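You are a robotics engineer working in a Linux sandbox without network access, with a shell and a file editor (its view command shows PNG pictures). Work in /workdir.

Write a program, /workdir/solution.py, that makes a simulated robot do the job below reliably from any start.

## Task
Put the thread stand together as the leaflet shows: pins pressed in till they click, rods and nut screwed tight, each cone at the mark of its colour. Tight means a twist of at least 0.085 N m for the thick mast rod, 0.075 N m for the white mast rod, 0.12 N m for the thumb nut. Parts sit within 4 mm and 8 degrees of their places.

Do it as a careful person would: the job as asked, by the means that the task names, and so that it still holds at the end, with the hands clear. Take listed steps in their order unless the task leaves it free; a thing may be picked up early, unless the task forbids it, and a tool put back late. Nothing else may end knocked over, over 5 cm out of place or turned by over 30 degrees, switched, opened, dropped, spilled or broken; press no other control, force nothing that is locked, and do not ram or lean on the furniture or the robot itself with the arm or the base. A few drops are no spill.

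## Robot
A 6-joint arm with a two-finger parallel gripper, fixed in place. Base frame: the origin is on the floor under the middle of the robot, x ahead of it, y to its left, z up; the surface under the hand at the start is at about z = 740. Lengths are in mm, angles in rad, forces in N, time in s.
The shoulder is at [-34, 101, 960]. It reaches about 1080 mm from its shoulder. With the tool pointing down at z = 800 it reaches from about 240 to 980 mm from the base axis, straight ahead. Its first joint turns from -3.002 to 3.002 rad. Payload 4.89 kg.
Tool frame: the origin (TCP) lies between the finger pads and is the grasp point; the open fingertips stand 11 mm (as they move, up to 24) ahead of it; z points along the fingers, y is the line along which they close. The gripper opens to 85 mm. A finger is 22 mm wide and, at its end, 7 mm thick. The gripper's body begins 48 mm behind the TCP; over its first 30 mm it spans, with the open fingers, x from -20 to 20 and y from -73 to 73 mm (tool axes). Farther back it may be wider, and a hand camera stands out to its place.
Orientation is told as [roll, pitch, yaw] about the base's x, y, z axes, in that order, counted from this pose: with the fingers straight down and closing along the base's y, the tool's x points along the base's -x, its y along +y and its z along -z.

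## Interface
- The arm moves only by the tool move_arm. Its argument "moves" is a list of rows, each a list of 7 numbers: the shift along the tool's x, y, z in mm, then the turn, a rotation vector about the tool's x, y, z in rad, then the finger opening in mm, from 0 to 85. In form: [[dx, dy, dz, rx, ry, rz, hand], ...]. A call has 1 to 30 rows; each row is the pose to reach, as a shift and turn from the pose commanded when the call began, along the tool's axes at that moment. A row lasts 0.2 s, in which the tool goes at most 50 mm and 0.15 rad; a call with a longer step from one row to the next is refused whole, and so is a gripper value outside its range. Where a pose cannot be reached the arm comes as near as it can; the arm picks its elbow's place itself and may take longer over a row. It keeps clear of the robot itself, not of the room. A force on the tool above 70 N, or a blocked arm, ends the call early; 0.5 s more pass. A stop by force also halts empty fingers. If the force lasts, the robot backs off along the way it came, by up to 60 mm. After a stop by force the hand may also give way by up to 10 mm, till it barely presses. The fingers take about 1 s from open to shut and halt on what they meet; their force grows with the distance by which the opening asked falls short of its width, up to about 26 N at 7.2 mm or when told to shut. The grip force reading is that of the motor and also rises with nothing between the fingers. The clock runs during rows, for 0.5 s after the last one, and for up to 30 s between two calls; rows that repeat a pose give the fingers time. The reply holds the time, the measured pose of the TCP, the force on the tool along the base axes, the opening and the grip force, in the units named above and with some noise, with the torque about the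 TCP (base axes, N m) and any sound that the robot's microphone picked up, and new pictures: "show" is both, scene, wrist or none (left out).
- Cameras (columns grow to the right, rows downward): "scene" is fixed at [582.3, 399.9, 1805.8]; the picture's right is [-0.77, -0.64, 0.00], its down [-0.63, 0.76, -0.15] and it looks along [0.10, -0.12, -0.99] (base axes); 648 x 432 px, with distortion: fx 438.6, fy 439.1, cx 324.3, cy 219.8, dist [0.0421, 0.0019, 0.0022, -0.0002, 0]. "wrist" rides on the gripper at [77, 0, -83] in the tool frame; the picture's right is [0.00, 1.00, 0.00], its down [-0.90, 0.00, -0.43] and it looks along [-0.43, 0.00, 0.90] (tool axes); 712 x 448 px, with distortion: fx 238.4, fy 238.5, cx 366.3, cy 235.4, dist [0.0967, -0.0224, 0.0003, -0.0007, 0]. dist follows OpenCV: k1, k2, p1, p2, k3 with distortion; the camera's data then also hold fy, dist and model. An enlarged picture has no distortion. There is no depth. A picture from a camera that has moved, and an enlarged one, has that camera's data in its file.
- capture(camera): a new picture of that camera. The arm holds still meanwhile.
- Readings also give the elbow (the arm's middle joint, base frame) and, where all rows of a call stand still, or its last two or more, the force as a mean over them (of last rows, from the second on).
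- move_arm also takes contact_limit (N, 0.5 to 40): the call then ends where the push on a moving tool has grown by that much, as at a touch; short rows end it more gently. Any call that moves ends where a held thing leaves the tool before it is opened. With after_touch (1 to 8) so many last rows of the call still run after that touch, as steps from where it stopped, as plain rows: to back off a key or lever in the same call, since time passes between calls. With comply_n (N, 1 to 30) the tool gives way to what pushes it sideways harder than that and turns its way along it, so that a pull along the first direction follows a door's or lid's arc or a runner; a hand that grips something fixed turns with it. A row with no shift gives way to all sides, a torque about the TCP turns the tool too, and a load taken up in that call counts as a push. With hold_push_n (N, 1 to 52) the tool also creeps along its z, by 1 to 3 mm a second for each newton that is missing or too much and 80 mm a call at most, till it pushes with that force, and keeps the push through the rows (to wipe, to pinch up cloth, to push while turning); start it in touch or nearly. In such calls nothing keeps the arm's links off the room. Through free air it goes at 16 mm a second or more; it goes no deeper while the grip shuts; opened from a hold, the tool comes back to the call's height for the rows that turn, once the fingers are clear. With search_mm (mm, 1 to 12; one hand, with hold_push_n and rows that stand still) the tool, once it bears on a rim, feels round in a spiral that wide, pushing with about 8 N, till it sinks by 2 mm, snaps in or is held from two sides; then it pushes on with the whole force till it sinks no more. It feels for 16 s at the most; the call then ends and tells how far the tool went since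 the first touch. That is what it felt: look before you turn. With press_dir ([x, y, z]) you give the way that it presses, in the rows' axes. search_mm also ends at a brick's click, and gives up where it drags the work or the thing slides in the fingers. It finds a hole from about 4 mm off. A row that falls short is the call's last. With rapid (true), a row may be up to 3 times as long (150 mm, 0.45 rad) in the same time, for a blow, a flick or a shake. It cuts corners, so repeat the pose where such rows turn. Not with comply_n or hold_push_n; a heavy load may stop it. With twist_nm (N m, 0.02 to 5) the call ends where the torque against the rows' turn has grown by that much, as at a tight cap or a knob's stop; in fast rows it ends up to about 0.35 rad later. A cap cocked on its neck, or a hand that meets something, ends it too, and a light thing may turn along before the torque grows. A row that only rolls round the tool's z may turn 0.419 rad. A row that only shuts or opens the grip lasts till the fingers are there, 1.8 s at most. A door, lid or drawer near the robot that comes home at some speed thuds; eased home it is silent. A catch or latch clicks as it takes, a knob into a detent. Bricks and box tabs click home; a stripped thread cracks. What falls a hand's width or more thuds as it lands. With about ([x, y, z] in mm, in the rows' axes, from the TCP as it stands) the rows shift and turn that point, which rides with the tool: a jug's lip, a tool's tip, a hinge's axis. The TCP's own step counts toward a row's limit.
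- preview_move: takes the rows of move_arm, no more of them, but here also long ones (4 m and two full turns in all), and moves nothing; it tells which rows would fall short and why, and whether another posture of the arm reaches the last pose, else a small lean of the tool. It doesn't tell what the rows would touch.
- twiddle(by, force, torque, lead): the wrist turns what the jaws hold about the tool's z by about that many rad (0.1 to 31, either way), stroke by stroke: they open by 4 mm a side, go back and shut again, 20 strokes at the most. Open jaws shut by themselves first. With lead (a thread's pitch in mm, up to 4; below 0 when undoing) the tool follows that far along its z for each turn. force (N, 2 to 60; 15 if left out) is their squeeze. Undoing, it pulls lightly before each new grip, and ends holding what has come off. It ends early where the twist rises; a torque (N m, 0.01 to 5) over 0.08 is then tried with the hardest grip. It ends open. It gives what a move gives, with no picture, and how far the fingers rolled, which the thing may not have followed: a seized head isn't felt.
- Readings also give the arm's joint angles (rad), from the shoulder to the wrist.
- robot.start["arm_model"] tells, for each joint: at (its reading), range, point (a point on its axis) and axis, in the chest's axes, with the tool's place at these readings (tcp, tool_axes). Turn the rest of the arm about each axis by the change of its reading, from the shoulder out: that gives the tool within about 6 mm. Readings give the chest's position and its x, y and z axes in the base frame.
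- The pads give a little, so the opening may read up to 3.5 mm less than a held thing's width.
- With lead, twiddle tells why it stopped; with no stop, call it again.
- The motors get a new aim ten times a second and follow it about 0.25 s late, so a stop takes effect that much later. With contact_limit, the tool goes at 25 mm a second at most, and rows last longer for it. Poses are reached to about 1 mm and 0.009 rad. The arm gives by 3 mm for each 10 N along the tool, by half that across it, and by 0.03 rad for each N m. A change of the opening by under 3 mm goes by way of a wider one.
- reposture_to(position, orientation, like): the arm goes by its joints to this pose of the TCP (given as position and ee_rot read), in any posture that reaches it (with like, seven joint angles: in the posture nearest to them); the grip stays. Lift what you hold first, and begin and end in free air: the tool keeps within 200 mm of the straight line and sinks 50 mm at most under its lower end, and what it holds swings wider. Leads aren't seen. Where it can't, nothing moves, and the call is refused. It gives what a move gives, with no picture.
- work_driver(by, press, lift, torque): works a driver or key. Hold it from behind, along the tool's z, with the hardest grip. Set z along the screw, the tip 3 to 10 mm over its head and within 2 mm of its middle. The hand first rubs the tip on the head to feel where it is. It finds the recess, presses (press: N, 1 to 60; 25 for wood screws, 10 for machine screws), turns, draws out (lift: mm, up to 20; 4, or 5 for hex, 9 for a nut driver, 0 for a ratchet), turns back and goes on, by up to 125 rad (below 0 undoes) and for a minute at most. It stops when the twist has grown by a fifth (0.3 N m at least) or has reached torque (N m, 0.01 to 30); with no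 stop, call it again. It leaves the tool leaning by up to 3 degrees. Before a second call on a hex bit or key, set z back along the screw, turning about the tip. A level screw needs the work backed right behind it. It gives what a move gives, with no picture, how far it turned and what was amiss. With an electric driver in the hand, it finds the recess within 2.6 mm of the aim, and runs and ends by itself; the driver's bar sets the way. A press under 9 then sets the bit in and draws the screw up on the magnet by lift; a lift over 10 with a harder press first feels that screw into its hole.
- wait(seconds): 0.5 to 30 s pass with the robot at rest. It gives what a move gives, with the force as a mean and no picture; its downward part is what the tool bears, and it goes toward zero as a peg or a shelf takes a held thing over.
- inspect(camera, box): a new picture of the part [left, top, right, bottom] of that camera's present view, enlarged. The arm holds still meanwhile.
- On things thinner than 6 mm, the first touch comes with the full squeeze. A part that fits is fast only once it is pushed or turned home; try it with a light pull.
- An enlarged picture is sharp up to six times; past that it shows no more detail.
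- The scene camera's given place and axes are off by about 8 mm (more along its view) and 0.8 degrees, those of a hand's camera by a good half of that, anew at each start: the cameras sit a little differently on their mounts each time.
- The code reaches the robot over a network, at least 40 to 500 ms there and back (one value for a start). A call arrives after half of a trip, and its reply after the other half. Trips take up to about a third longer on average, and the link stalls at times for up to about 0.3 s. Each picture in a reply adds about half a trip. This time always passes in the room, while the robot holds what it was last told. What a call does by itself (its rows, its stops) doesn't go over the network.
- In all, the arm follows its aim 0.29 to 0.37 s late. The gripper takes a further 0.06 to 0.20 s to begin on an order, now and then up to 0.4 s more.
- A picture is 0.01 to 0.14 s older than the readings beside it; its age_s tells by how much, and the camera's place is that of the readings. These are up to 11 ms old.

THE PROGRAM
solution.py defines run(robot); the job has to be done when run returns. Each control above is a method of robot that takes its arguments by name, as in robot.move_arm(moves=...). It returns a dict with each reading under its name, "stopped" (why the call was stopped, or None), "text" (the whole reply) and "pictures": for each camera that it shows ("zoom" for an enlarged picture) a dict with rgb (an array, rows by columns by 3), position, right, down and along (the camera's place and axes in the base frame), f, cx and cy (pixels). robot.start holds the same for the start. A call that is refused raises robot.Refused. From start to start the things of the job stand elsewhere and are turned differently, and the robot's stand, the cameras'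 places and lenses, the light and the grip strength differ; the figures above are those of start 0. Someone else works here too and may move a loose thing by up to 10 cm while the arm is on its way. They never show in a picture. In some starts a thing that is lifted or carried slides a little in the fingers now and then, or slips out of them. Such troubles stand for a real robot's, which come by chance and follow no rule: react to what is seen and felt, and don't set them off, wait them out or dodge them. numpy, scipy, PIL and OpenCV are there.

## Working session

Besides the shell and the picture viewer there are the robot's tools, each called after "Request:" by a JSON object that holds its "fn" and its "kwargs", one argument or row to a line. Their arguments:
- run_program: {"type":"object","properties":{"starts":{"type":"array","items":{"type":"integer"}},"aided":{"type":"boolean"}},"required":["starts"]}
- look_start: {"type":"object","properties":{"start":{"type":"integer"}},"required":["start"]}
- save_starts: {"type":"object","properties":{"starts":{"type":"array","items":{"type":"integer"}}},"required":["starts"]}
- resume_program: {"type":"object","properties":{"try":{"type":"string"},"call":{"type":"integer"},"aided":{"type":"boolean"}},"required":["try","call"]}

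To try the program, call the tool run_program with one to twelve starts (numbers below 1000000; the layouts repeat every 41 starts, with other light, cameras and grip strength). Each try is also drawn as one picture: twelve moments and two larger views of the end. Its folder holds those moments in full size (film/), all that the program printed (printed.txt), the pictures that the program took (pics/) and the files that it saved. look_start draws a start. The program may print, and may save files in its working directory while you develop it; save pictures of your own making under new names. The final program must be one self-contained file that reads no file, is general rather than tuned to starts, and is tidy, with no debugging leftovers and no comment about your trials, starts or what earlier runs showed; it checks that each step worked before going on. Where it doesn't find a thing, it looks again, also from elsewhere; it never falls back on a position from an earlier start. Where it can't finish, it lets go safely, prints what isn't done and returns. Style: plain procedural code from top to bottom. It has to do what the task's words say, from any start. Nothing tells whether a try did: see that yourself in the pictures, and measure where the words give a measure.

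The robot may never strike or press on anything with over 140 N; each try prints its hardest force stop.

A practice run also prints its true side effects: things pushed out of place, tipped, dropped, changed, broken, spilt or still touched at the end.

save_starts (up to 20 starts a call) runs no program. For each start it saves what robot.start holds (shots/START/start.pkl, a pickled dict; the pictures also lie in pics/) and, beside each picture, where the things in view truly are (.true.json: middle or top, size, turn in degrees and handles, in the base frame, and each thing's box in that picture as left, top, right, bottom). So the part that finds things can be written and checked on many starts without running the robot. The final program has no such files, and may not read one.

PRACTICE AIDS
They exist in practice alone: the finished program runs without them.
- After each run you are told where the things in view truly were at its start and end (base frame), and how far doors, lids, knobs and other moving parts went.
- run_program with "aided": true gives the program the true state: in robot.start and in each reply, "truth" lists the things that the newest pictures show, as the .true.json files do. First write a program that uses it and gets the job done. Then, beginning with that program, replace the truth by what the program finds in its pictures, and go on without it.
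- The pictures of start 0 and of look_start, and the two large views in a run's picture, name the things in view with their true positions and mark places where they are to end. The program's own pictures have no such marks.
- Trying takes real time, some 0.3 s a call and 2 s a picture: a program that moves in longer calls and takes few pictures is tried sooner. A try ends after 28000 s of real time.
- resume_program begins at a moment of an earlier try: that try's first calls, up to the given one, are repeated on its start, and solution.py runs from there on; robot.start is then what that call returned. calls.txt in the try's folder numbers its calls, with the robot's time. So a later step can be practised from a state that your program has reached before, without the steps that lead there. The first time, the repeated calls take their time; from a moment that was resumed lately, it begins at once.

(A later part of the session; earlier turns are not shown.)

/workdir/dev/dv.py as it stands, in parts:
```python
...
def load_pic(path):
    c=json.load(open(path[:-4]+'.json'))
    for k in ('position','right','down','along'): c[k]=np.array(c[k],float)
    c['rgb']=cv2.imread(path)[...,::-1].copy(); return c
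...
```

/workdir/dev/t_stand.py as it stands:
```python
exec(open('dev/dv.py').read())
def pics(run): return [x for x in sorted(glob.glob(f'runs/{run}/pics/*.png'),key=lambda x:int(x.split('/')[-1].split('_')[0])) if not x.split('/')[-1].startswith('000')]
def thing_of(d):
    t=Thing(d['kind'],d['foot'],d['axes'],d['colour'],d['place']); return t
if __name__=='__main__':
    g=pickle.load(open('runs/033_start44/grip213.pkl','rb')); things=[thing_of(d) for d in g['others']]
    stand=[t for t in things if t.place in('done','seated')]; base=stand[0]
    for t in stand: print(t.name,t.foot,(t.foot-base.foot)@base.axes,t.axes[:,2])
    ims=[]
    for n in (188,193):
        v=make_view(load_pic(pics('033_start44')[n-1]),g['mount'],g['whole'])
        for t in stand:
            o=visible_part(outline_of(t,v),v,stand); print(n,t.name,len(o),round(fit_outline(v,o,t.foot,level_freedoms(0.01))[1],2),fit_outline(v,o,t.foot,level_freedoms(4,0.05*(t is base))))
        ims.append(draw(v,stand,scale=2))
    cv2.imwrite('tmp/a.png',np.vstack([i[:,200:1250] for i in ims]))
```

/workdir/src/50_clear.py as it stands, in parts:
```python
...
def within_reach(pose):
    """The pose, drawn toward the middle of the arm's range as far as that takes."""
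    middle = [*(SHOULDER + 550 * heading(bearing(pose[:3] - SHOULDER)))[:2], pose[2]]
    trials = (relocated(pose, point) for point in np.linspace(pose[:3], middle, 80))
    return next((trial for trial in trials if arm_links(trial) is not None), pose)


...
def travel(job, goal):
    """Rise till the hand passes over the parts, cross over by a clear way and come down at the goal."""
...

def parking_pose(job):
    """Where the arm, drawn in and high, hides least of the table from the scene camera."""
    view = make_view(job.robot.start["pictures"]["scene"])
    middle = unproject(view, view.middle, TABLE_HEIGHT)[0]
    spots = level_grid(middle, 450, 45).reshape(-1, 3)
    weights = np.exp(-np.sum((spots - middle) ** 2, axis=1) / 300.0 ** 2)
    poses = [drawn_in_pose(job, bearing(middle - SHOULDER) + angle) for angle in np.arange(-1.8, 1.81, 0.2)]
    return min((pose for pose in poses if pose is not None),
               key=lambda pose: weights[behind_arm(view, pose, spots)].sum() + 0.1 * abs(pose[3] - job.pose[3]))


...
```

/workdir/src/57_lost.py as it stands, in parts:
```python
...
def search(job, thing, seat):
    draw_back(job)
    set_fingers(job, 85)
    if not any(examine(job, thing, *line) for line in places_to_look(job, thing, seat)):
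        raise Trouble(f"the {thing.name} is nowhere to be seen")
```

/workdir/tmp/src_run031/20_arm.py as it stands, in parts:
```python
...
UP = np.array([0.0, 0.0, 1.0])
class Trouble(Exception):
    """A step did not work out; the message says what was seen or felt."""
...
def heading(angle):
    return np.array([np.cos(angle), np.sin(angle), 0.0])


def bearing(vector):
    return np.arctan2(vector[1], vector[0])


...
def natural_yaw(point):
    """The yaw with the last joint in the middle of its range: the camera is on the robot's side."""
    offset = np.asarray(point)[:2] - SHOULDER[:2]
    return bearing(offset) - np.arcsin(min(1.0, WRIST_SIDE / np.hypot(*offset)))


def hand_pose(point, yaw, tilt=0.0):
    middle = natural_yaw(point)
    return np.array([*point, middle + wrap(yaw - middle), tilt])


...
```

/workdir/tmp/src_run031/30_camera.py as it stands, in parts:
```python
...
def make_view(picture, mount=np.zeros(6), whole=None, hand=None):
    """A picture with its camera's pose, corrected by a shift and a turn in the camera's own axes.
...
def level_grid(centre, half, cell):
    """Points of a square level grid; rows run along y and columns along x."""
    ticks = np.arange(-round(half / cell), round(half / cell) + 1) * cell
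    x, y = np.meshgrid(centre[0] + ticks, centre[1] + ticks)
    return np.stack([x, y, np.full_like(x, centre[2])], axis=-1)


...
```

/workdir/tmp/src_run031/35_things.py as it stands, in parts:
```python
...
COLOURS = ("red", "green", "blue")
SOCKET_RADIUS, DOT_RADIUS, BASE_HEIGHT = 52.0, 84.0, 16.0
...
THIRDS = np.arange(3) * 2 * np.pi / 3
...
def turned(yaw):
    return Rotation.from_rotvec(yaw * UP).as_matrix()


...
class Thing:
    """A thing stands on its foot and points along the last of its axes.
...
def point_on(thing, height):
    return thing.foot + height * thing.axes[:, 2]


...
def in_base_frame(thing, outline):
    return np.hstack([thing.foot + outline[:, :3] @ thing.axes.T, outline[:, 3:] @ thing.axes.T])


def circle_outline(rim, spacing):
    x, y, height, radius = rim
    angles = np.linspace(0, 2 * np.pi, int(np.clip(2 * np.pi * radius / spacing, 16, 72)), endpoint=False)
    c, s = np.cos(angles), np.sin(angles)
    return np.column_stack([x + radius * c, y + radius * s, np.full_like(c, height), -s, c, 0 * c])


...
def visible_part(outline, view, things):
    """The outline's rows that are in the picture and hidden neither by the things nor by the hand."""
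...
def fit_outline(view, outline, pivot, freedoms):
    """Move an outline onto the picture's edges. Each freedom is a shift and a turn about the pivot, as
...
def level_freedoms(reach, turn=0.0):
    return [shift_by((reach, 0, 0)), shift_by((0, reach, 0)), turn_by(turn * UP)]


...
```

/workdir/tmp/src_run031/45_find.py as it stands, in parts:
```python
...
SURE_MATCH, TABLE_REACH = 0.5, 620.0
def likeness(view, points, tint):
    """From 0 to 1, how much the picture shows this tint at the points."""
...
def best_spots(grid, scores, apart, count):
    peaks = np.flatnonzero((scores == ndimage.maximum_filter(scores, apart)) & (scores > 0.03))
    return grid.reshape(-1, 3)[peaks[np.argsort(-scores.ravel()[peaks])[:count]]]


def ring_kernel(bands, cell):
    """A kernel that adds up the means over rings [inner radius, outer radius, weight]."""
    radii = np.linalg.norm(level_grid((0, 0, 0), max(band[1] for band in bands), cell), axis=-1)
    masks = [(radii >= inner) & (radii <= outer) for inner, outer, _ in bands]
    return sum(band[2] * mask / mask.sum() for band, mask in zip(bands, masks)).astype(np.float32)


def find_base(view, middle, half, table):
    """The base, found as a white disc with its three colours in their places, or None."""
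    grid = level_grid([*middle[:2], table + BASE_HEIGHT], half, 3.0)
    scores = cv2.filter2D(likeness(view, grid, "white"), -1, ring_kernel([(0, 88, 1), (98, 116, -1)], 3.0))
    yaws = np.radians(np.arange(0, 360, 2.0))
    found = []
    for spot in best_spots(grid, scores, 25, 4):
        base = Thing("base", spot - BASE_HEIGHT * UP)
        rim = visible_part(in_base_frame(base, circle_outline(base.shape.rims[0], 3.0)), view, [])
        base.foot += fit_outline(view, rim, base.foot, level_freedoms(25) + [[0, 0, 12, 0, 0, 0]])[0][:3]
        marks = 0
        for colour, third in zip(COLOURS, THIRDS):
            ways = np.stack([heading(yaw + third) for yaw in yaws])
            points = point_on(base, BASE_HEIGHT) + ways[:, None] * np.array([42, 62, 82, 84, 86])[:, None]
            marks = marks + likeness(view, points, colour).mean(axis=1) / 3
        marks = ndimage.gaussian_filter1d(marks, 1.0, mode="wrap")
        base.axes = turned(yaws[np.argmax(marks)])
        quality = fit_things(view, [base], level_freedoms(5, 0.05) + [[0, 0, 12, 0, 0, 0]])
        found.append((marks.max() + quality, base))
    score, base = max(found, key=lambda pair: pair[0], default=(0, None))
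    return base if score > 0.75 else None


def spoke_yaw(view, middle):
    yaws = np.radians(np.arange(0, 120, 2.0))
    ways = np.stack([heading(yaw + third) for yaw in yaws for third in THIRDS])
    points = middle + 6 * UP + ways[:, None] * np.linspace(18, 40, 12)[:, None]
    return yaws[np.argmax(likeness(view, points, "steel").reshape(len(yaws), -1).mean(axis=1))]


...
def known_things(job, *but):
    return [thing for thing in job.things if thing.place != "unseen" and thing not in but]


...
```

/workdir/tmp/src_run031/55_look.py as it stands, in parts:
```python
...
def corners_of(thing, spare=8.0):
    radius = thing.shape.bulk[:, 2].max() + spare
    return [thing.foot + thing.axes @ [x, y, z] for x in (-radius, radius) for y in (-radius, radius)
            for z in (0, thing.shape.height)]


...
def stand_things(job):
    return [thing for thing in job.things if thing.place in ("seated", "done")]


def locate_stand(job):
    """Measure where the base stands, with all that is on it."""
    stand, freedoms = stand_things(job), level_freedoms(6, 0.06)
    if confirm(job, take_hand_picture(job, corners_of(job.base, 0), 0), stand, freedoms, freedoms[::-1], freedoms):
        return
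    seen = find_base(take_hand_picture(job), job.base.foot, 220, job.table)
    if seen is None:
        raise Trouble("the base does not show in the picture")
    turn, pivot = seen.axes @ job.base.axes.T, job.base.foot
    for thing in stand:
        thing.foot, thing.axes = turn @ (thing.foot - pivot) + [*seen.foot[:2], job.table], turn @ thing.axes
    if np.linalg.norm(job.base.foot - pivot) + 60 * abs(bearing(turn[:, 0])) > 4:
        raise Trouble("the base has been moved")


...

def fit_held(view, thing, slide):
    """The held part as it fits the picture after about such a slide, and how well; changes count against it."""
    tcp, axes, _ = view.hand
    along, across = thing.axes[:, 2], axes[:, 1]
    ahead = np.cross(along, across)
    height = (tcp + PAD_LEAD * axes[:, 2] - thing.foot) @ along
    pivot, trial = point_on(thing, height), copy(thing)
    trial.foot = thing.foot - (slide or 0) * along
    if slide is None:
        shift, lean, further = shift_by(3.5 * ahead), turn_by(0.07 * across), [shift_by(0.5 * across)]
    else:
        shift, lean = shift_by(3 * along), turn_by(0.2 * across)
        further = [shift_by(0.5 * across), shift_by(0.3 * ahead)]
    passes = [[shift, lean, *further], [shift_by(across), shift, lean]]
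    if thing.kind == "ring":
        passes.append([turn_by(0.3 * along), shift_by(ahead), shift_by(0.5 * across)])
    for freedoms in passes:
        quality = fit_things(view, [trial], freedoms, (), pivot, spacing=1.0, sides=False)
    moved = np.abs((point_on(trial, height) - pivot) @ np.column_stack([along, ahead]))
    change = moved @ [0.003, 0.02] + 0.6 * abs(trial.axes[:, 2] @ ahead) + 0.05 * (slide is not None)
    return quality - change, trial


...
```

View /workdir/tmp/a.png

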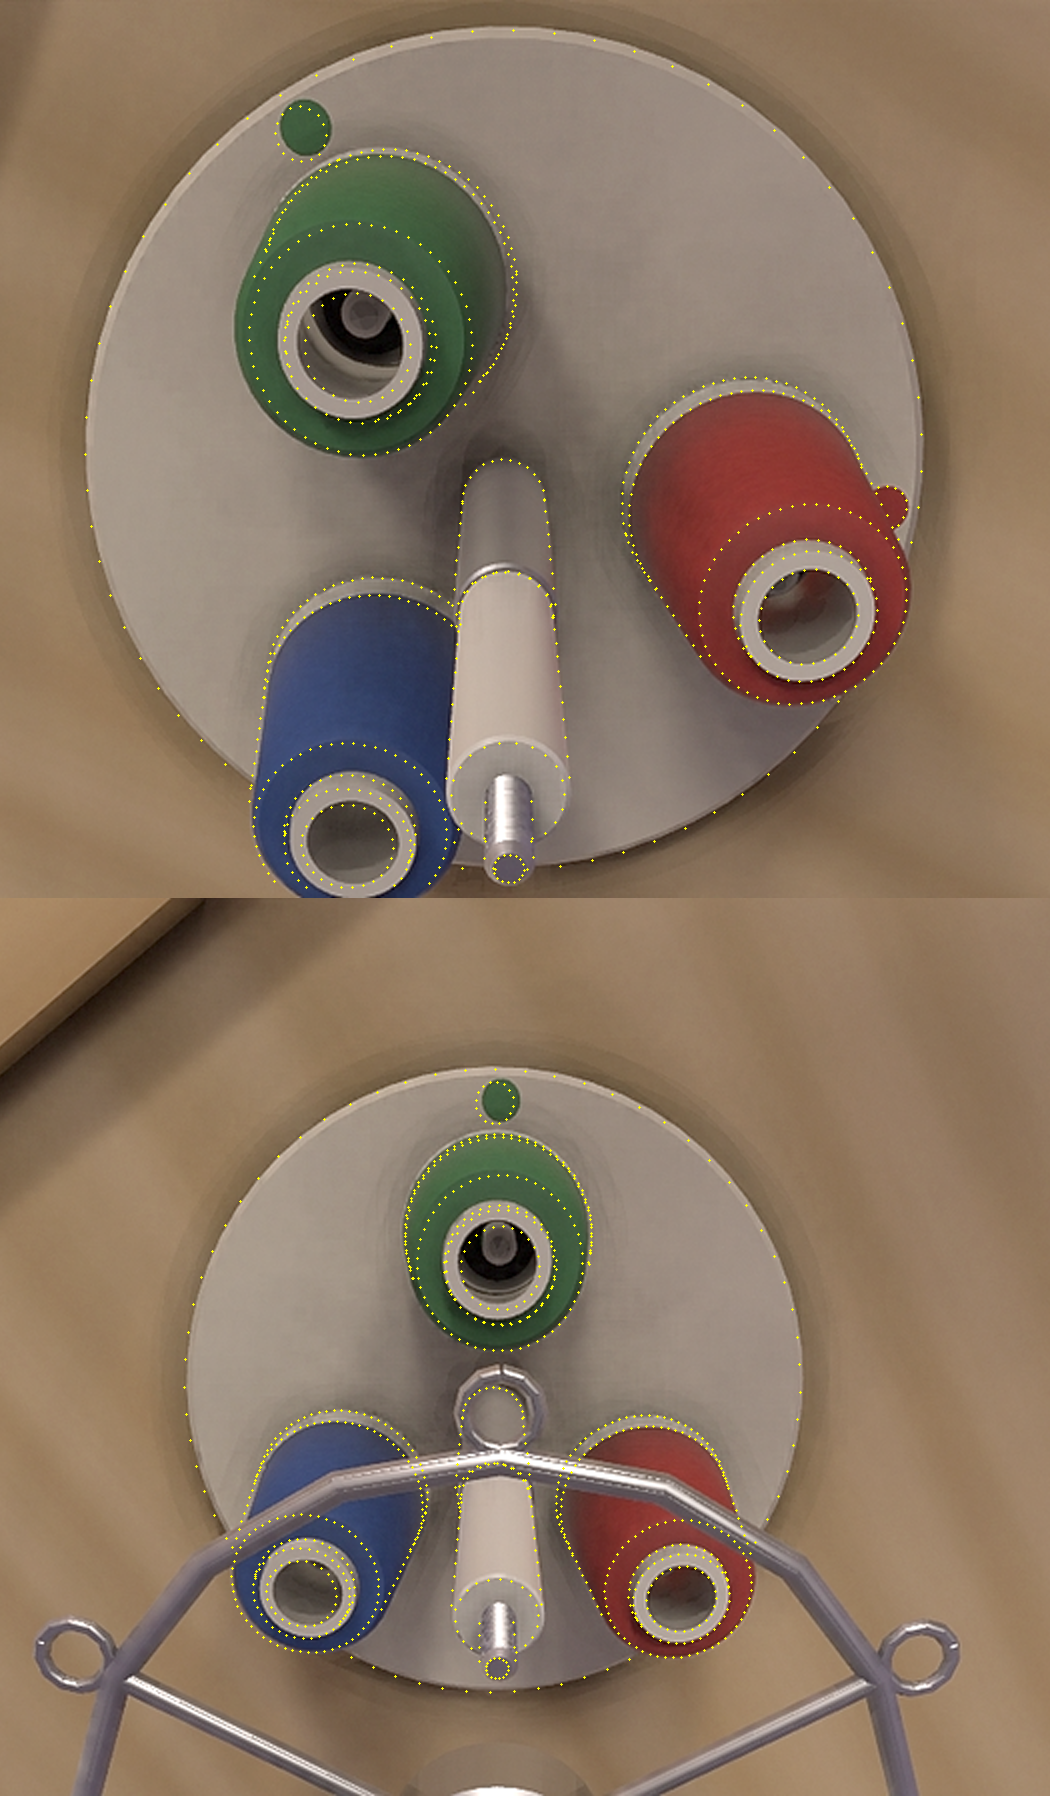

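```bash
cd /workdir && python3 - <<'EOF'
def sub(p,old,new):
    t=open(p).read(); assert t.count(old)==1,(p,old,t.count(old)); open(p,'w').write(t.replace(old,new))
t=open('src/45_find.py').read()
old=t[t.index('def find_base('):t.index('def spoke_yaw')]
new='''def carry(things, old, new):
    """Move things as their base has moved from one pose to another."""
    turn = new.axes @ old.axes.T
    for thing in things:
        thing.foot, thing.axes = new.foot + turn @ (thing.foot - old.foot), turn @ thing.axes
    return things


def find_base(view, middle, half, table, stand=()):
    """The base, found as a white disc with its three colours in their places, or None.
    The stand is the base as last seen and the parts on it."""
    grid = level_grid([*middle[:2], table + BASE_HEIGHT], half, 3.0)
    scores = cv2.filter2D(likeness(view, grid, "white"), -1, ring_kernel([(0, 88, 1), (98, 116, -1)], 3.0))
    yaws = np.radians(np.arange(0, 360, 2.0))
    found = []
    for spot in best_spots(grid, scores, 25, 4):
        base = Thing("base", spot - BASE_HEIGHT * UP)
        rim = visible_part(in_base_frame(base, circle_outline(base.shape.rims[0], 3.0)), view, [])
        base.foot += fit_outline(view, rim, base.foot, level_freedoms(25) + [[0, 0, 12, 0, 0, 0]])[0][:3]
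        marks = 0
        for colour, third in zip(COLOURS, THIRDS):
            ways = np.stack([heading(yaw + third) for yaw in yaws])
            has_cone = any(thing.colour == colour for thing in stand)
            height, radii = (65, [32, 37, 67, 72]) if has_cone else (BASE_HEIGHT, [42, 62, 82, 84, 86])
            points = point_on(base, height) + ways[:, None] * np.array(radii)[:, None]
            marks = marks + likeness(view, points, colour).mean(axis=1) / 3
        marks = ndimage.gaussian_filter1d(marks, 1.0, mode="wrap")
        base.axes = turned(yaws[np.argmax(marks)])
        load = carry([copy(thing) for thing in stand], stand[0], base)[1:] if stand else []
        if load:
            fit_things(view, [base, *load], level_freedoms(5, 0.4)[::-1])
        quality = fit_things(view, [base], level_freedoms(5, 0.05) + [[0, 0, 12, 0, 0, 0]], load)
        found.append((marks.max() + quality, base))
    score, base = max(found, key=lambda pair: pair[0], default=(0, None))
    return base if score > 0.75 else None


'''
sub('src/45_find.py',old,new)
t=open('src/55_look.py').read()
old=t[t.index('def locate_stand('):t.index('def fit_held')]
new='''def shows_stand(job):
    """Whether an enlarged picture shows the stand about where it is thought to be; corrects its place.
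    The parts have play on it, so the base has the last word."""
    view, stand = take_hand_picture(job, corners_of(job.base, 0), 0), stand_things(job)
    trials, freedoms = [copy(thing) for thing in stand], level_freedoms(6, 0.06)
    for wide in (freedoms, level_freedoms(6, 0.3)[::-1], freedoms):
        fit_things(view, trials, wide, known_things(job, *stand))
    if fit_things(view, trials[:1], level_freedoms(3, 0.03), known_things(job, *stand) + trials[1:]) < SURE_MATCH:
        return False
    carry(stand, copy(job.base), trials[0])
    return True


def overview_pose(job, turn=0.0, height=270.0):
    return within_reach(hand_pose(job.base.foot + height * UP, natural_yaw(job.base.foot) + turn))


def locate_stand(job):
    """Measure where the base stands, with all that is on it; if need be, look for it from other sides."""
    if shows_stand(job):
        return
    for turn in (None, 0.0, -1.6, 1.6):
        if turn is not None:
            travel(job, overview_pose(job, turn, 330))
        seen = find_base(take_hand_picture(job), job.base.foot, 220, job.table, stand_things(job))
        if seen is not None:
            seen.foot[2] = job.table
            moved = np.linalg.norm(seen.foot - job.base.foot) + 60 * abs(bearing(seen.axes[:, 0] @ job.base.axes))
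            carry(stand_things(job), copy(job.base), seen)
            if moved > 4 or turn is not None:
                raise Trouble("the base had to be found anew")
            return
    raise Trouble("the base does not show in the pictures")


def look_over_stand(job):
    travel(job, overview_pose(job))
    locate_stand(job)


'''
sub('src/55_look.py',old,new)
sub('src/55_look.py','''    if seen is None:
        raise Trouble("the scene camera does not show the base")''','''    if seen is None:
        job.parking = parking_pose(job, job.parking[3])
        raise Trouble("the scene camera does not show the base")''')
sub('src/50_clear.py','''def parking_pose(job):
    """Where the arm, drawn in and high, hides least of the table from the scene camera."""''','''def parking_pose(job, tried_yaw=np.inf):
    """Where the arm, drawn in and high, hides least of the table from the scene camera."""''')
sub('src/50_clear.py','''    return min((pose for pose in poses if pose is not None),''','''    return min((pose for pose in poses if pose is not None and abs(pose[3] - tried_yaw) > 0.7),''')
EOF
./build.sh; python3 dev/lint.py; sed -n '/^def grip/,$p' dev/t_stand.py >/dev/null; cat > dev/t_stand2.py <<'EOF'
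"""offline: stand location from the pictures taken just before each in-hand picture"""
exec(open('dev/t_stand.py').read().split("if __name__")[0])
import re
rng=np.random.default_rng(1)
part,parts=int(sys.argv[1]),int(sys.argv[2])
for run in [os.path.basename(r) for pat in sys.argv[3:] for r in sorted(glob.glob(f'runs/{pat}*'))][part::parts]:
    tr=open(f'runs/{run}/trace.txt').read(); f=pics(run); out=[]
    for gp in sorted(glob.glob(f'runs/{run}/grip*.pkl')):
        n=int(gp[-7:-4]); m=re.search(rf'(?:confirm|UNCONFIRMED) pic {n-1} <base done \[(.*?)\].*?q=(\S+).*',tr)
        if not m: continue
        g=pickle.load(open(gp,'rb')); things=[thing_of(d) for d in g['others']]+[thing_of(g['thing'])]
        job=SimpleNamespace(things=things,base=things[0],table=things[0].foot[2]); old=copy(job.base)
        view=make_view(load_pic(f[n-2]),g['mount'],g['whole'],g['hand'])
        new=copy(old); new.foot=old.foot+[*rng.uniform(-2,2,2),0]; new.axes=turned(rng.uniform(-0.2,0.2)*(rng.random()<0.5))@old.axes
        carry(stand_things(job),old,new)
        take_hand_picture=lambda *a: view
        Q=[]; _f=fit_things
        def fit_things(*a,**k): Q.append(_f(*a,**k)); return Q[-1]
        ok=shows_stand(job); fit_things=_f
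        out.append(f"{Q[-1]:.2f}/{np.linalg.norm(job.base.foot-old.foot):.1f}/{np.degrees(bearing(job.base.axes[:,0]@old.axes)):.1f}"+('' if ok else '!!'))
    print(run,*out,flush=True)
EOF
(OMP_NUM_THREADS=1 python3 dev/t_stand2.py 0 2 031 033 029_start25 > tmp/ps0.txt 2>&1 &  OMP_NUM_THREADS=1 python3 dev/t_stand2.py 1 2 031 033 029_start25 > tmp/ps1.txt 2>&1; wait); cat tmp/ps0.txt tmp/ps1.txt
```

```text
2056 solution.py
unused top: []
attrs never read: set()
long: []
031_start32 0.98/0.0/0.0 0.99/0.0/-0.0 0.97/0.0/-0.0 0.96/0.1/0.0 0.96/0.1/0.1 0.94/0.1/0.1 0.99/0.2/-0.0 0.97/0.2/0.0 0.81/0.3/0.2 0.73/0.3/0.2 0.99/0.7/0.3 0.85/0.3/0.3 0.91/0.6/0.2
031_start34 0.98/0.0/0.0 1.00/0.0/0.0 0.95/0.0/0.0 0.98/0.0/0.0 0.98/0.0/0.0 0.94/0.1/0.1 0.95/0.0/0.0 0.83/0.1/-0.1 0.91/0.2/0.0 0.43/0.9/4.4!! 0.94/0.3/-0.1 0.90/0.3/-0.1 0.95/0.3/-0.1
031_start36 0.98/0.0/-0.0 0.97/0.0/0.0 0.95/0.1/0.1 0.95/0.0/0.0 0.92/0.1/0.0 0.94/0.1/-0.0 0.94/0.1/0.0 0.79/0.1/0.0 0.98/0.1/0.0 0.65/0.4/-4.6 0.96/0.3/-0.0 0.96/0.2/-0.0 0.94/0.3/-0.0
031_start38 0.97/0.0/0.0 0.97/0.0/0.0 0.92/0.0/-0.0 0.93/0.0/0.0 0.96/0.0/0.0 0.98/0.1/0.1 0.92/0.1/0.1 0.76/0.2/0.0 0.97/0.3/0.1 0.61/0.2/-4.0 0.96/0.4/0.5 0.96/0.5/0.4 0.94/0.4/0.4
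031_start40 0.98/0.0/-0.0 0.97/0.0/0.0 0.96/0.0/-0.0 0.96/0.1/0.0 0.97/0.1/0.1 0.91/0.1/-0.0 0.95/0.2/0.1 0.86/0.1/0.2 0.97/0.1/0.1 0.63/0.3/-3.2 0.99/0.4/-0.1 0.93/0.3/-0.1 0.91/0.4/-0.1
031_start69 0.96/0.0/0.0 0.90/0.0/-0.0 0.94/0.1/-0.0 0.94/0.1/-0.0 0.98/0.0/-0.0 0.94/0.1/-0.1 0.92/0.1/0.1 0.56/0.5/-4.7 0.86/0.3/-0.3 0.65/0.4/-6.6 0.99/0.5/0.0 0.96/0.5/0.1 0.93/0.5/-0.0
033_start19 0.96/0.0/-0.0 0.97/0.0/0.0 0.96/0.0/0.0 0.98/0.1/-0.1 0.90/0.1/0.0 0.88/0.1/-0.1 0.97/0.0/-0.0 0.82/0.1/-0.1 0.90/0.1/-0.1 0.82/0.6/-0.1 0.97/0.4/-0.0 0.95/0.4/0.0 0.93/0.4/0.0
033_start44 0.97/0.0/-0.0 0.96/0.0/-0.0 0.98/0.0/0.0 0.95/0.0/0.0 0.95/0.0/-0.0 0.94/0.2/0.0 0.93/0.1/0.1 0.91/0.2/0.0 0.98/0.1/0.0 0.99/0.3/-0.8
029_start25 0.98/0.0/0.0 0.88/0.0/-0.0 0.96/0.0/-0.0 0.95/0.1/-0.0 0.91/0.1/-0.0 0.37/0.8/-5.5!! 0.92/0.2/0.0 0.92/0.2/0.0 0.79/0.1/0.3 0.82/0.3/0.1 0.97/0.3/0.2 0.93/0.2/0.1 0.92/0.2/0.2
031_start33 0.99/0.0/0.0 0.92/0.0/0.0 0.89/0.1/-0.1 0.93/0.1/-0.0 0.44/1.5/-6.8!! 0.95/0.1/-0.0 0.95/0.1/0.1 0.88/0.1/0.0 0.94/0.1/-0.0 0.94/0.2/-0.0 0.95/0.2/-0.2 0.93/0.2/-0.3 0.93/0.2/-0.2
031_start35 0.99/0.0/0.0 0.98/0.0/-0.0 0.95/0.0/-0.0 0.97/0.0/-0.0 0.94/0.0/-0.0 0.95/0.1/0.0 0.91/0.1/-0.0 0.91/0.2/-0.1 0.89/0.1/-0.1 0.94/0.2/0.2 1.00/0.4/0.3 0.93/0.4/0.4 0.90/0.5/0.4
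031_start37 0.96/0.0/-0.0 0.95/0.1/0.0 0.97/0.1/0.1 0.91/0.0/0.0 0.93/0.1/0.0 0.91/0.1/0.1 0.93/0.1/-0.0 0.80/0.2/-0.1 0.82/0.3/-0.3 0.37/1.7/-6.6!! 0.95/0.1/-0.3 0.92/0.2/-0.2 0.93/0.2/-0.3
031_start39 0.95/0.0/-0.0 0.92/0.0/-0.0 0.91/0.0/0.0 0.94/0.1/-0.0 0.97/0.1/0.0 0.92/0.1/0.0 0.92/0.1/0.1 0.88/0.2/0.1 0.85/0.2/0.0 0.45/1.2/-10.9!! 0.98/0.2/0.2 0.96/0.2/0.2 0.92/0.2/0.2
031_start68 0.97/0.0/-0.0 0.97/0.1/0.0 0.96/0.1/-0.1 0.95/0.0/-0.0 0.93/0.1/0.0 0.90/0.1/-0.2 0.85/0.2/0.1 0.33/1.5/10.1!! 0.75/0.2/-0.3 0.74/0.4/-0.3 0.98/0.4/-0.2 0.97/0.4/-0.3 0.94/0.5/-0.2
031_start99 0.97/0.0/0.0 0.98/0.0/0.0 0.94/0.0/-0.0 0.93/0.1/0.1 0.96/0.0/0.0 0.96/0.1/-0.0 0.95/0.1/-0.0 0.92/0.2/0.1 0.87/0.1/0.0 0.97/0.1/0.0 0.97/0.4/-0.0 0.96/0.4/0.2 0.93/0.3/0.2 0.96/0.3/0.2
033_start22 0.99/0.0/0.0 0.99/0.1/-0.0 0.99/0.1/0.1 0.98/0.0/0.0 0.97/0.1/-0.0 0.90/0.1/-0.1 0.92/0.1/-0.1 0.86/0.3/-0.2 0.85/0.2/-0.2 0.65/0.3/-3.4 0.99/0.3/0.0 0.99/0.2/0.0 0.93/0.2/-0.0 0.97/0.2/-0.0
033_start8 0.98/0.0/-0.0 0.97/0.0/-0.0 0.97/0.0/-0.0 0.96/0.0/-0.0 0.94/0.1/-0.1 0.93/0.1/-0.0 0.92/0.0/-0.1 0.95/0.1/0.0 0.89/0.3/0.1 0.91/0.6/-0.0 0.80/0.6/0.0 0.91/0.6/-0.0 0.93/0.7/-0.0 0.93/0.6/0.0
```

```bash
cd /workdir && ls && wc -l src/*.py && cat dev/t_stand2.py
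```

```text
__pycache__
build.sh
dev
mont.py
pic.py
pics
runs
shots
solution.py
src
start0
summ.py
tmp
tr.sh
    15 src/10_head.py
   176 src/20_arm.py
    35 src/25_shape.py
   144 src/30_camera.py
   274 src/35_things.py
    33 src/40_calibrate.py
   231 src/45_find.py
   152 src/50_clear.py
   179 src/55_look.py
   170 src/57_lost.py
   277 src/60_pick.py
   286 src/70_fit.py
    84 src/90_main.py
  2056 total
"""offline: stand location from the pictures taken just before each in-hand picture"""
exec(open('dev/t_stand.py').read().split("if __name__")[0])
import re
rng=np.random.default_rng(1)
part,parts=int(sys.argv[1]),int(sys.argv[2])
for run in [os.path.basename(r) for pat in sys.argv[3:] for r in sorted(glob.glob(f'runs/{pat}*'))][part::parts]:
    tr=open(f'runs/{run}/trace.txt').read(); f=pics(run); out=[]
    for gp in sorted(glob.glob(f'runs/{run}/grip*.pkl')):
        n=int(gp[-7:-4]); m=re.search(rf'(?:confirm|UNCONFIRMED) pic {n-1} <base done \[(.*?)\].*?q=(\S+).*',tr)
        if not m: continue
        g=pickle.load(open(gp,'rb')); things=[thing_of(d) for d in g['others']]+[thing_of(g['thing'])]
        job=SimpleNamespace(things=things,base=things[0],table=things[0].foot[2]); old=copy(job.base)
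        view=make_view(load_pic(f[n-2]),g['mount'],g['whole'],g['hand'])
        new=copy(old); new.foot=old.foot+[*rng.uniform(-2,2,2),0]; new.axes=turned(rng.uniform(-0.2,0.2)*(rng.random()<0.5))@old.axes
        carry(stand_things(job),old,new)
        take_hand_picture=lambda *a: view
        Q=[]; _f=fit_things
        def fit_things(*a,**k): Q.append(_f(*a,**k)); return Q[-1]
        ok=shows_stand(job); fit_things=_f
        out.append(f"{Q[-1]:.2f}/{np.linalg.norm(job.base.foot-old.foot):.1f}/{np.degrees(bearing(job.base.axes[:,0]@old.axes)):.1f}"+('' if ok else '!!'))
    print(run,*out,flush=True)
```

```bash
cd /workdir && cat src/45_find.py src/55_look.py
```

```text
# ---------------------------------------------------------------- finding things

# Log colours against the wood's: red over green, blue over green, and the tolerance.
TINTS = {"red": (0.92, 0.2, 0.36), "green": (-0.71, -0.2, 0.3), "blue": (-0.49, 0.85, 0.27), "wood": (0, 0, 0.1),
         "white": (-0.13, 0.2, 0.075), "steel": (-0.13, 0.32, 0.16), "black": (-0.1, 0.3, 0.22)}
SURE_MATCH, TABLE_REACH = 0.5, 620.0


def likeness(view, points, tint):
    """From 0 to 1, how much the picture shows this tint at the points."""
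    if view.tones is None:
        view.tones = log_colours(cv2.GaussianBlur(view.rgb, (0, 0), 0.9))
    pixels = project(view, points)
    tones = sample(view.tones, pixels) - view.wood
    alike = np.clip(1.5 - np.linalg.norm(tones[..., :2] - TINTS[tint][:2], axis=-1) / TINTS[tint][2], 0, 1)
    light = tones[..., 2]
    shade = {"black": -0.55 - light, "white": light + 0.45, "steel": light + 1.05}.get(tint, light + 2.2)
    return (alike * np.clip(shade / 0.3, 0, 1) * in_picture(view, pixels)).astype(np.float32)


def best_spots(grid, scores, apart, count):
    peaks = np.flatnonzero((scores == ndimage.maximum_filter(scores, apart)) & (scores > 0.03))
    return grid.reshape(-1, 3)[peaks[np.argsort(-scores.ravel()[peaks])[:count]]]


def ring_kernel(bands, cell):
    """A kernel that adds up the means over rings [inner radius, outer radius, weight]."""
    radii = np.linalg.norm(level_grid((0, 0, 0), max(band[1] for band in bands), cell), axis=-1)
    masks = [(radii >= inner) & (radii <= outer) for inner, outer, _ in bands]
    return sum(band[2] * mask / mask.sum() for band, mask in zip(bands, masks)).astype(np.float32)


def carry(things, old, new):
    """Move things as their base has moved from one pose to another."""
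    turn = new.axes @ old.axes.T
    for thing in things:
        thing.foot, thing.axes = new.foot + turn @ (thing.foot - old.foot), turn @ thing.axes
    return things


def find_base(view, middle, half, table, stand=()):
    """The base, found as a white disc with its three colours in their places, or None.
    The stand is the base as last seen and the parts on it."""
    grid = level_grid([*middle[:2], table + BASE_HEIGHT], half, 3.0)
    scores = cv2.filter2D(likeness(view, grid, "white"), -1, ring_kernel([(0, 88, 1), (98, 116, -1)], 3.0))
    yaws = np.radians(np.arange(0, 360, 2.0))
    found = []
    for spot in best_spots(grid, scores, 25, 4):
        base = Thing("base", spot - BASE_HEIGHT * UP)
        rim = visible_part(in_base_frame(base, circle_outline(base.shape.rims[0], 3.0)), view, [])
        base.foot += fit_outline(view, rim, base.foot, level_freedoms(25) + [[0, 0, 12, 0, 0, 0]])[0][:3]
        marks = 0
        for colour, third in zip(COLOURS, THIRDS):
            ways = np.stack([heading(yaw + third) for yaw in yaws])
            has_cone = any(thing.colour == colour for thing in stand)
            height, radii = (65, [32, 37, 67, 72]) if has_cone else (BASE_HEIGHT, [42, 62, 82, 84, 86])
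            points = point_on(base, height) + ways[:, None] * np.array(radii)[:, None]
            marks = marks + likeness(view, points, colour).mean(axis=1) / 3
        marks = ndimage.gaussian_filter1d(marks, 1.0, mode="wrap")
        base.axes = turned(yaws[np.argmax(marks)])
        load = carry([copy(thing) for thing in stand], stand[0], base)[1:] if stand else []
        if load:
            fit_things(view, [base, *load], level_freedoms(5, 0.4)[::-1])
        quality = fit_things(view, [base], level_freedoms(5, 0.05) + [[0, 0, 12, 0, 0, 0]], load)
        found.append((marks.max() + quality, base))
    score, base = max(found, key=lambda pair: pair[0], default=(0, None))
    return base if score > 0.75 else None


def spoke_yaw(view, middle):
    yaws = np.radians(np.arange(0, 120, 2.0))
    ways = np.stack([heading(yaw + third) for yaw in yaws for third in THIRDS])
    points = middle + 6 * UP + ways[:, None] * np.linspace(18, 40, 12)[:, None]
    return yaws[np.argmax(likeness(view, points, "steel").reshape(len(yaws), -1).mean(axis=1))]


def find_standing(view, kind, colour, middle, half, floor):
    """Things of a kind that may stand at this height within a square, each with its match, best first."""
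    shape = SHAPES[kind]
    radius = shape.slices[:, 2].max()
    tint, height, bands = {
        "cone": (colour, 45, [(0, 22, 1), (48, 60, -0.5)]),
        "holder": ("black", 18, [(0, 13, 1), (24, 32, -0.7)]),
        "nut": ("black", 11, [(0, 11, 1), (19, 27, -0.7)]),
        "ring": ("steel", 7, [(0, 11, 0.4), (44, 48, 1), (20, 38, -0.7), (58, 64, -0.7)]),
    }.get(kind, ("steel", shape.slices[0, 1], [(0, radius, 1), (radius + 5, radius + 12, -0.7)]))
    grid = level_grid([*middle[:2], floor + height], half, 2.0)
    scores = cv2.filter2D(likeness(view, grid, tint), -1, ring_kernel(bands, 2.0))
    found = []
    for spot in best_spots(grid, scores, 15, 14 if tint == "black" else 5):
        thing = Thing(kind, spot - height * UP, colour=colour)
        if kind == "ring":
            thing.axes = turned(spoke_yaw(view, thing.foot))
        for reach in (radius * 0.6 + 3, 3.0):
            quality = fit_things(view, [thing], level_freedoms(reach, 0.1 if kind == "ring" else 0))
        found.append((quality, thing))
    return sorted(found, key=lambda pair: -pair[0])


def rack_parts(rack):
    return [Thing(kind, rack.foot + rack.axes @ [offset, 0, RACK_FLOOR]) for offset, kind in RACK_HOLES]


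def find_rack(view, middle, half, table, allowed):
    """The pin block, found by the row of steel tops that stand in it, or None."""
    cell, tops = 2.0, {}
    for kind in RACKED:
        _, height, radius, _ = SHAPES[kind].slices[0]
        grid = level_grid([*middle[:2], table + RACK_FLOOR + height], half, cell)
        kernel = ring_kernel([(0, radius - 1, 1), (radius + 4, radius + 12, -1)], cell)
        scores = cv2.filter2D(likeness(view, grid, "steel"), -1, kernel)
        tops[kind] = cv2.dilate(np.clip(scores, 0, 0.5), np.ones((3, 3)))
    yaws = np.radians(np.arange(0, 360, 2.0))
    best, best_yaw = np.zeros(grid.shape[:2], np.float32), np.zeros(grid.shape[:2])
    for yaw in yaws:
        row = np.array([np.roll(tops[kind], np.round(-offset / cell * heading(yaw)[1::-1]).astype(int), (0, 1))
                        for offset, kind in RACK_HOLES])
        scores = row.mean(axis=0) + row.min(axis=0)
        best_yaw[scores > best] = yaw
        best = np.maximum(best, scores)
    found = []
    for spot in best_spots(grid, best, 15, 12):
        row, column = np.round((spot - grid[0, 0])[1::-1] / cell).astype(int)
        rack = Thing("rack", [*spot[:2], table], turned(best_yaw[row, column]))
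        if allowed(rack.foot):
            found.append((fit_things(view, [rack, *rack_parts(rack)], level_freedoms(5, 0.03)), rack))
    quality, rack = max(found, key=lambda pair: pair[0], default=(0, None))
    return rack if quality > 0.35 else None


def polygon_sides(grid, mask, shortest):
    """The long sides of a mask's convex hull: start, end and outward normal."""
    hull = cv2.approxPolyDP(cv2.convexHull(cv2.findNonZero(mask.astype(np.uint8))), 2.5, True)[:, 0]
    corners = grid[hull[:, 1], hull[:, 0]]
    for start, end in zip(corners, np.roll(corners, -1, axis=0)):
        if np.linalg.norm(end - start) > shortest:
            normal = heading(bearing(end - start) + np.pi / 2)
            yield start, end, normal * np.sign(normal @ (start - corners.mean(axis=0)))


def map_room(job, view):
    """Note the table's top, its bare spots, and the walls and leaflets as sets of planes."""
    grid = level_grid([*job.base.foot[:2], job.table], 750, 4.0)
    wood = ndimage.binary_opening(likeness(view, grid, "wood") > 0.5, iterations=2)
    patches = ndimage.label(wood)[0]
    wood = patches == np.argmax(np.bincount(patches[wood]))
    inland = ndimage.distance_transform_edt(ndimage.binary_closing(wood, iterations=1)) * 4.0
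    job.bare_spots = grid[::4, ::4][inland[::4, ::4] > 45]
    job.barriers, job.table_sides = [], []
    for start, end, normal in polygon_sides(grid, wood, 60):
        beyond = np.linspace(start, end, 20) + 45 * normal
        seen = in_picture(view, project(view, beyond), 6)
        if seen.mean() > 0.5 and likeness(view, beyond[seen], "white").mean() < 0.3:
            job.table_sides.append([*normal, -normal @ start])
            if np.linalg.norm(end - start) > 250 and normal @ (start - SHOULDER) > 350:
                job.barriers.append(np.array([[*-normal, normal @ start + WALL_GAP]]))
    paper = (likeness(view, grid, "white") > 0.5) & (np.linalg.norm(grid - job.base.foot, axis=-1) > 110)
    sheets, count = ndimage.label(ndimage.binary_opening(ndimage.binary_fill_holes(
        ndimage.binary_closing(paper, iterations=2)), iterations=3))
    for sheet in (sheets == label for label in range(1, count + 1)):
        sides = [(np.linalg.norm(end - start) * normal @ heading(bearing(job.base.foot - (start + end) / 2)),
                  start, end, normal) for start, end, normal in polygon_sides(grid, sheet, 60)
                 if likeness(view, np.linspace(start, end, 20) + 20 * normal, "wood").mean() > 0.5]
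        if sheet.sum() > 400 and sides:
            _, start, end, normal = max(sides, key=lambda side: side[0])
            along, face = heading(bearing(end - start)), 0.81 * normal + 0.59 * UP
            front = grid[sheet & ((grid - start) @ normal > -25)] @ along
            if all(np.dot(side[:3], start + end) / 2 + side[3] < -40 for side in job.table_sides):
                job.barriers.append(np.array([
                    [*face, -face @ start - 4], [*along, -front.max() - 4], [*-along, front.min() - 4],
                    [*normal, -normal @ start], [*UP, -job.table - LEAFLET_HEIGHT]]))


def barrier_gaps(barriers, points):
    """How far the points are from the nearest wall or leaflet, at the least."""
    return np.min([np.full(points.shape[:-1], 1e3)] + [(points @ planes[:, :3].T + planes[:, 3]).max(axis=-1)
                                                       for planes in barriers], axis=0)


def on_table(job, point):
    return (all(np.dot(side[:3], point) + side[3] < 5 for side in job.table_sides)
            and barrier_gaps(job.barriers, np.array([*point[:2], job.table + 1])) > 5)


def overlaps(thing, others):
    return any(gaps_to(other, point_on(thing, thing.shape.height / 2), other.shape.bulk) < 3 for other in others)


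def known_things(job, *but):
    return [thing for thing in job.things if thing.place != "unseen" and thing not in but]


def behind_arm(view, pose, points):
    """Which of the points the arm hides from the scene camera."""
    balls = arm_balls(pose, hand_balls(85))
    sight = (points - view.centre) / np.linalg.norm(points - view.centre, axis=1)[:, None]
    return (np.linalg.norm(np.cross(sight[:, None], balls[:, :3] - view.centre), axis=2) - balls[:, 3]).min(axis=1) < 15


def spot_rack(job, view):
    rack = find_rack(view, job.base.foot, TABLE_REACH, job.table,
                     lambda foot: on_table(job, foot) and np.linalg.norm(foot - job.base.foot) > 105)
    for seen in [rack, *rack_parts(rack)] if rack else []:
        note_sighting(job, seen)


def note_sighting(job, seen):
    for thing in job.things:
        if thing.name == seen.name and thing.place == "unseen":
            thing.foot, thing.first_foot, thing.axes, thing.place = seen.foot, seen.foot, seen.axes, "loose"
            return


def likely_parts(job, view, middle, half):
    """What a picture of a square of the table may show of the parts whose place is not known, best first."""
    wanted = dict.fromkeys((thing.kind, thing.colour) for thing in job.things
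                           if thing.place == "unseen" and thing.kind != "rack")
    found = [pair for kind, colour in wanted
             for pair in find_standing(view, kind, colour, middle, half, job.table + RACK_FLOOR * (kind in RACKED))]
    for quality, seen in sorted(found, key=lambda pair: -pair[0]):
        if (quality > 0.35 and on_table(job, seen.foot) and not overlaps(seen, known_things(job))
                and any(thing.name == seen.name and thing.place == "unseen" for thing in job.things)):
            yield seen


def spot_from_above(job, view):
    for seen in likely_parts(job, view, job.base.foot, TABLE_REACH):
        if not behind_arm(view, view.arm_pose, seen.foot[None])[0]:
            note_sighting(job, seen)


# ---------------------------------------------------------------- looking

def corners_of(thing, spare=8.0):
    radius = thing.shape.bulk[:, 2].max() + spare
    return [thing.foot + thing.axes @ [x, y, z] for x in (-radius, radius) for y in (-radius, radius)
            for z in (0, thing.shape.height)]


def confirm(job, view, things, *passes, farthest=np.inf):
    """Correct the things' pose by the picture, if it clearly shows them about there."""
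    trials = [copy(thing) for thing in things]
    for freedoms in passes:
        quality = fit_things(view, trials, freedoms, known_things(job, *things))
    if quality < SURE_MATCH or np.linalg.norm(trials[0].foot - things[0].foot) > farthest:
        return False
    for thing, trial in zip(things, trials):
        thing.foot, thing.axes = trial.foot, trial.axes
    return True


def loose_freedoms(thing, reach):
    return level_freedoms(reach, 0.15 if thing.kind == "ring" or abs(thing.axes[2, 2]) < 0.9 else 0.0)


def in_plain_view(job, view, thing):
    line = np.array([[*point_on(thing, share * thing.shape.height), 0, 0, 1] for share in (0.35, 0.7, 1.0)])
    return (len(visible_part(line, view, known_things(job, thing))) == 3
            and behind_hand(view, outline_of(thing, view)[:, :3]).mean() < 0.2)


def shows_close_up(job, thing):
    """Whether an enlarged picture shows a loose part about where it is thought to be; corrects its place."""
    view = take_hand_picture(job, corners_of(thing))
    return confirm(job, view, [thing], loose_freedoms(thing, 9), loose_freedoms(thing, 2))


def refresh(job):
    """Check the loose parts near the hand in a new picture, and search it for those that are missing."""
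    view = take_hand_picture(job)
    for thing in job.things:
        if (thing.place == "loose" and thing.kind != "rack" and np.hypot(*(thing.foot - job.tcp)[:2]) < 170
                and in_plain_view(job, view, thing)
                and not confirm(job, view, [thing], loose_freedoms(thing, 6), farthest=3.0)
                and not shows_close_up(job, thing)):
            thing.place = "unseen"
    for seen in likely_parts(job, view, job.tcp, 240):
        if in_plain_view(job, view, seen) and shows_close_up(job, seen):
            note_sighting(job, seen)


def pinpoint(job, thing):
    if thing.place == "unseen" or not shows_close_up(job, thing):
        thing.place = "unseen"
        raise Trouble(f"the {thing.name} is not where it was seen")


def stand_things(job):
    return [thing for thing in job.things if thing.place in ("seated", "done")]


def shows_stand(job):
    """Whether an enlarged picture shows the stand about where it is thought to be; corrects its place.
    The parts have play on it, so the base has the last word."""
    view, stand = take_hand_picture(job, corners_of(job.base, 0), 0), stand_things(job)
    trials, freedoms = [copy(thing) for thing in stand], level_freedoms(6, 0.06)
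    for wide in (freedoms, level_freedoms(6, 0.3)[::-1], freedoms):
        fit_things(view, trials, wide, known_things(job, *stand))
    if fit_things(view, trials[:1], level_freedoms(3, 0.03), known_things(job, *stand) + trials[1:]) < SURE_MATCH:
        return False
    carry(stand, copy(job.base), trials[0])
    return True


def overview_pose(job, turn=0.0, height=270.0):
    return within_reach(hand_pose(job.base.foot + height * UP, natural_yaw(job.base.foot) + turn))


def locate_stand(job):
    """Measure where the base stands, with all that is on it; if need be, look for it from other sides."""
    if shows_stand(job):
        return
    for turn in (None, 0.0, -1.6, 1.6):
        if turn is not None:
            travel(job, overview_pose(job, turn, 330))
        seen = find_base(take_hand_picture(job), job.base.foot, 220, job.table, stand_things(job))
        if seen is not None:
            seen.foot[2] = job.table
            moved = np.linalg.norm(seen.foot - job.base.foot) + 60 * abs(bearing(seen.axes[:, 0] @ job.base.axes))
            carry(stand_things(job), copy(job.base), seen)
            if moved > 4 or turn is not None:
                raise Trouble("the base had to be found anew")
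            return
    raise Trouble("the base does not show in the pictures")


def look_over_stand(job):
    travel(job, overview_pose(job))
    locate_stand(job)


def fit_held(view, thing, slide):
    """The held part as it fits the picture after about such a slide, and how well; changes count against it."""
    tcp, axes, _ = view.hand
    along, across = thing.axes[:, 2], axes[:, 1]
    ahead = np.cross(along, across)
    height = (tcp + PAD_LEAD * axes[:, 2] - thing.foot) @ along
    pivot, trial = point_on(thing, height), copy(thing)
    trial.foot = thing.foot - (slide or 0) * along
    if slide is None:
        shift, lean, further = shift_by(3.5 * ahead), turn_by(0.07 * across), [shift_by(0.5 * across)]
    else:
        shift, lean = shift_by(3 * along), turn_by(0.2 * across)
        further = [shift_by(0.5 * across), shift_by(0.3 * ahead)]
    passes = [[shift, lean, *further], [shift_by(across), shift, lean]]
    if thing.kind == "ring":
        passes.append([turn_by(0.3 * along), shift_by(ahead), shift_by(0.5 * across)])
    for freedoms in passes:
        quality = fit_things(view, [trial], freedoms, (), pivot, spacing=1.0, sides=False)
    moved = np.abs((point_on(trial, height) - pivot) @ np.column_stack([along, ahead]))
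    change = moved @ [0.003, 0.02] + 0.6 * abs(trial.axes[:, 2] @ ahead) + 0.05 * (slide is not None)
    return quality - change, trial


def measure_grip(job, slides=range(-15, 30, 5)):
    """Correct where the held part sits in the fingers. Returns whether the picture shows it."""
    view = take_hand_picture(job, corners_of(job.held))
    quality, seen = max((fit_held(view, job.held, slide) for slide in (None, *slides)), key=lambda fit: fit[0])
    if quality > 0.3:
        job.held.foot, job.held.axes = seen.foot, seen.axes
        note_grip(job)
    return quality > 0.3


def view_from_above(job):
    swing_to(job, job.parking)
    return take_scene_mosaic(job)


def calibrate_hand_camera(job):
    """Look at the base from several sides; that gives the camera's place on the hand, and the base's."""
    views = []
    for ahead, aside, height, yaw, tilt in ((0, 0, 190, 0, 0), (20, 0, 140, -1.9, 0), (-70, -30, 140, 0, 0.35),
                                            (0, 40, 140, 1.9, 0), (70, 0, 150, 0, -0.35), (25, 0, 70, 1.5, 0),
                                            (25, 0, 70, -1.5, 0)):
        yaw += natural_yaw(job.base.foot)
        travel(job, within_reach(hand_pose(job.base.foot + turned(yaw) @ [ahead, aside, height], yaw, tilt)))
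        if not views:
            whole = take_hand_picture(job)
            whole.wood = job.hand_wood = wood_colour(whole.rgb)
            seen = find_base(whole, job.base.foot, 220, job.table)
            if seen is None:
                raise Trouble("the hand camera does not show the base")
            job.base.foot, job.base.axes = seen.foot, seen.axes
        views.append(take_hand_picture(job, corners_of(job.base, 0), 0))
    mount, miss = solve_mount(views, job.base)
    if miss > 0.5:
        raise Trouble("the hand camera's views of the base do not agree")
    job.mount, job.table = mount, job.base.foot[2]


def get_bearings(job):
    """Find the base, the walls and the parts, and line both cameras up with the arm."""
    view = job.first_view = view_from_above(job)
    seen = find_base(view, unproject(view, view.middle, job.table)[0], SCENE_REACH, job.table)
    if seen is None:
        job.parking = parking_pose(job, job.parking[3])
        raise Trouble("the scene camera does not show the base")
    job.base.foot, job.base.axes, job.base.place = seen.foot.copy(), seen.axes, "done"
    map_room(job, view)
    swing_to(job, seen.foot)
    calibrate_hand_camera(job)
    error = job.base.foot - seen.foot
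    job.scene_mount[:3] += error @ view.axes
    view.centre = view.centre + error
    map_room(job, view)
    spot_rack(job, view)
    spot_from_above(job, view)
```

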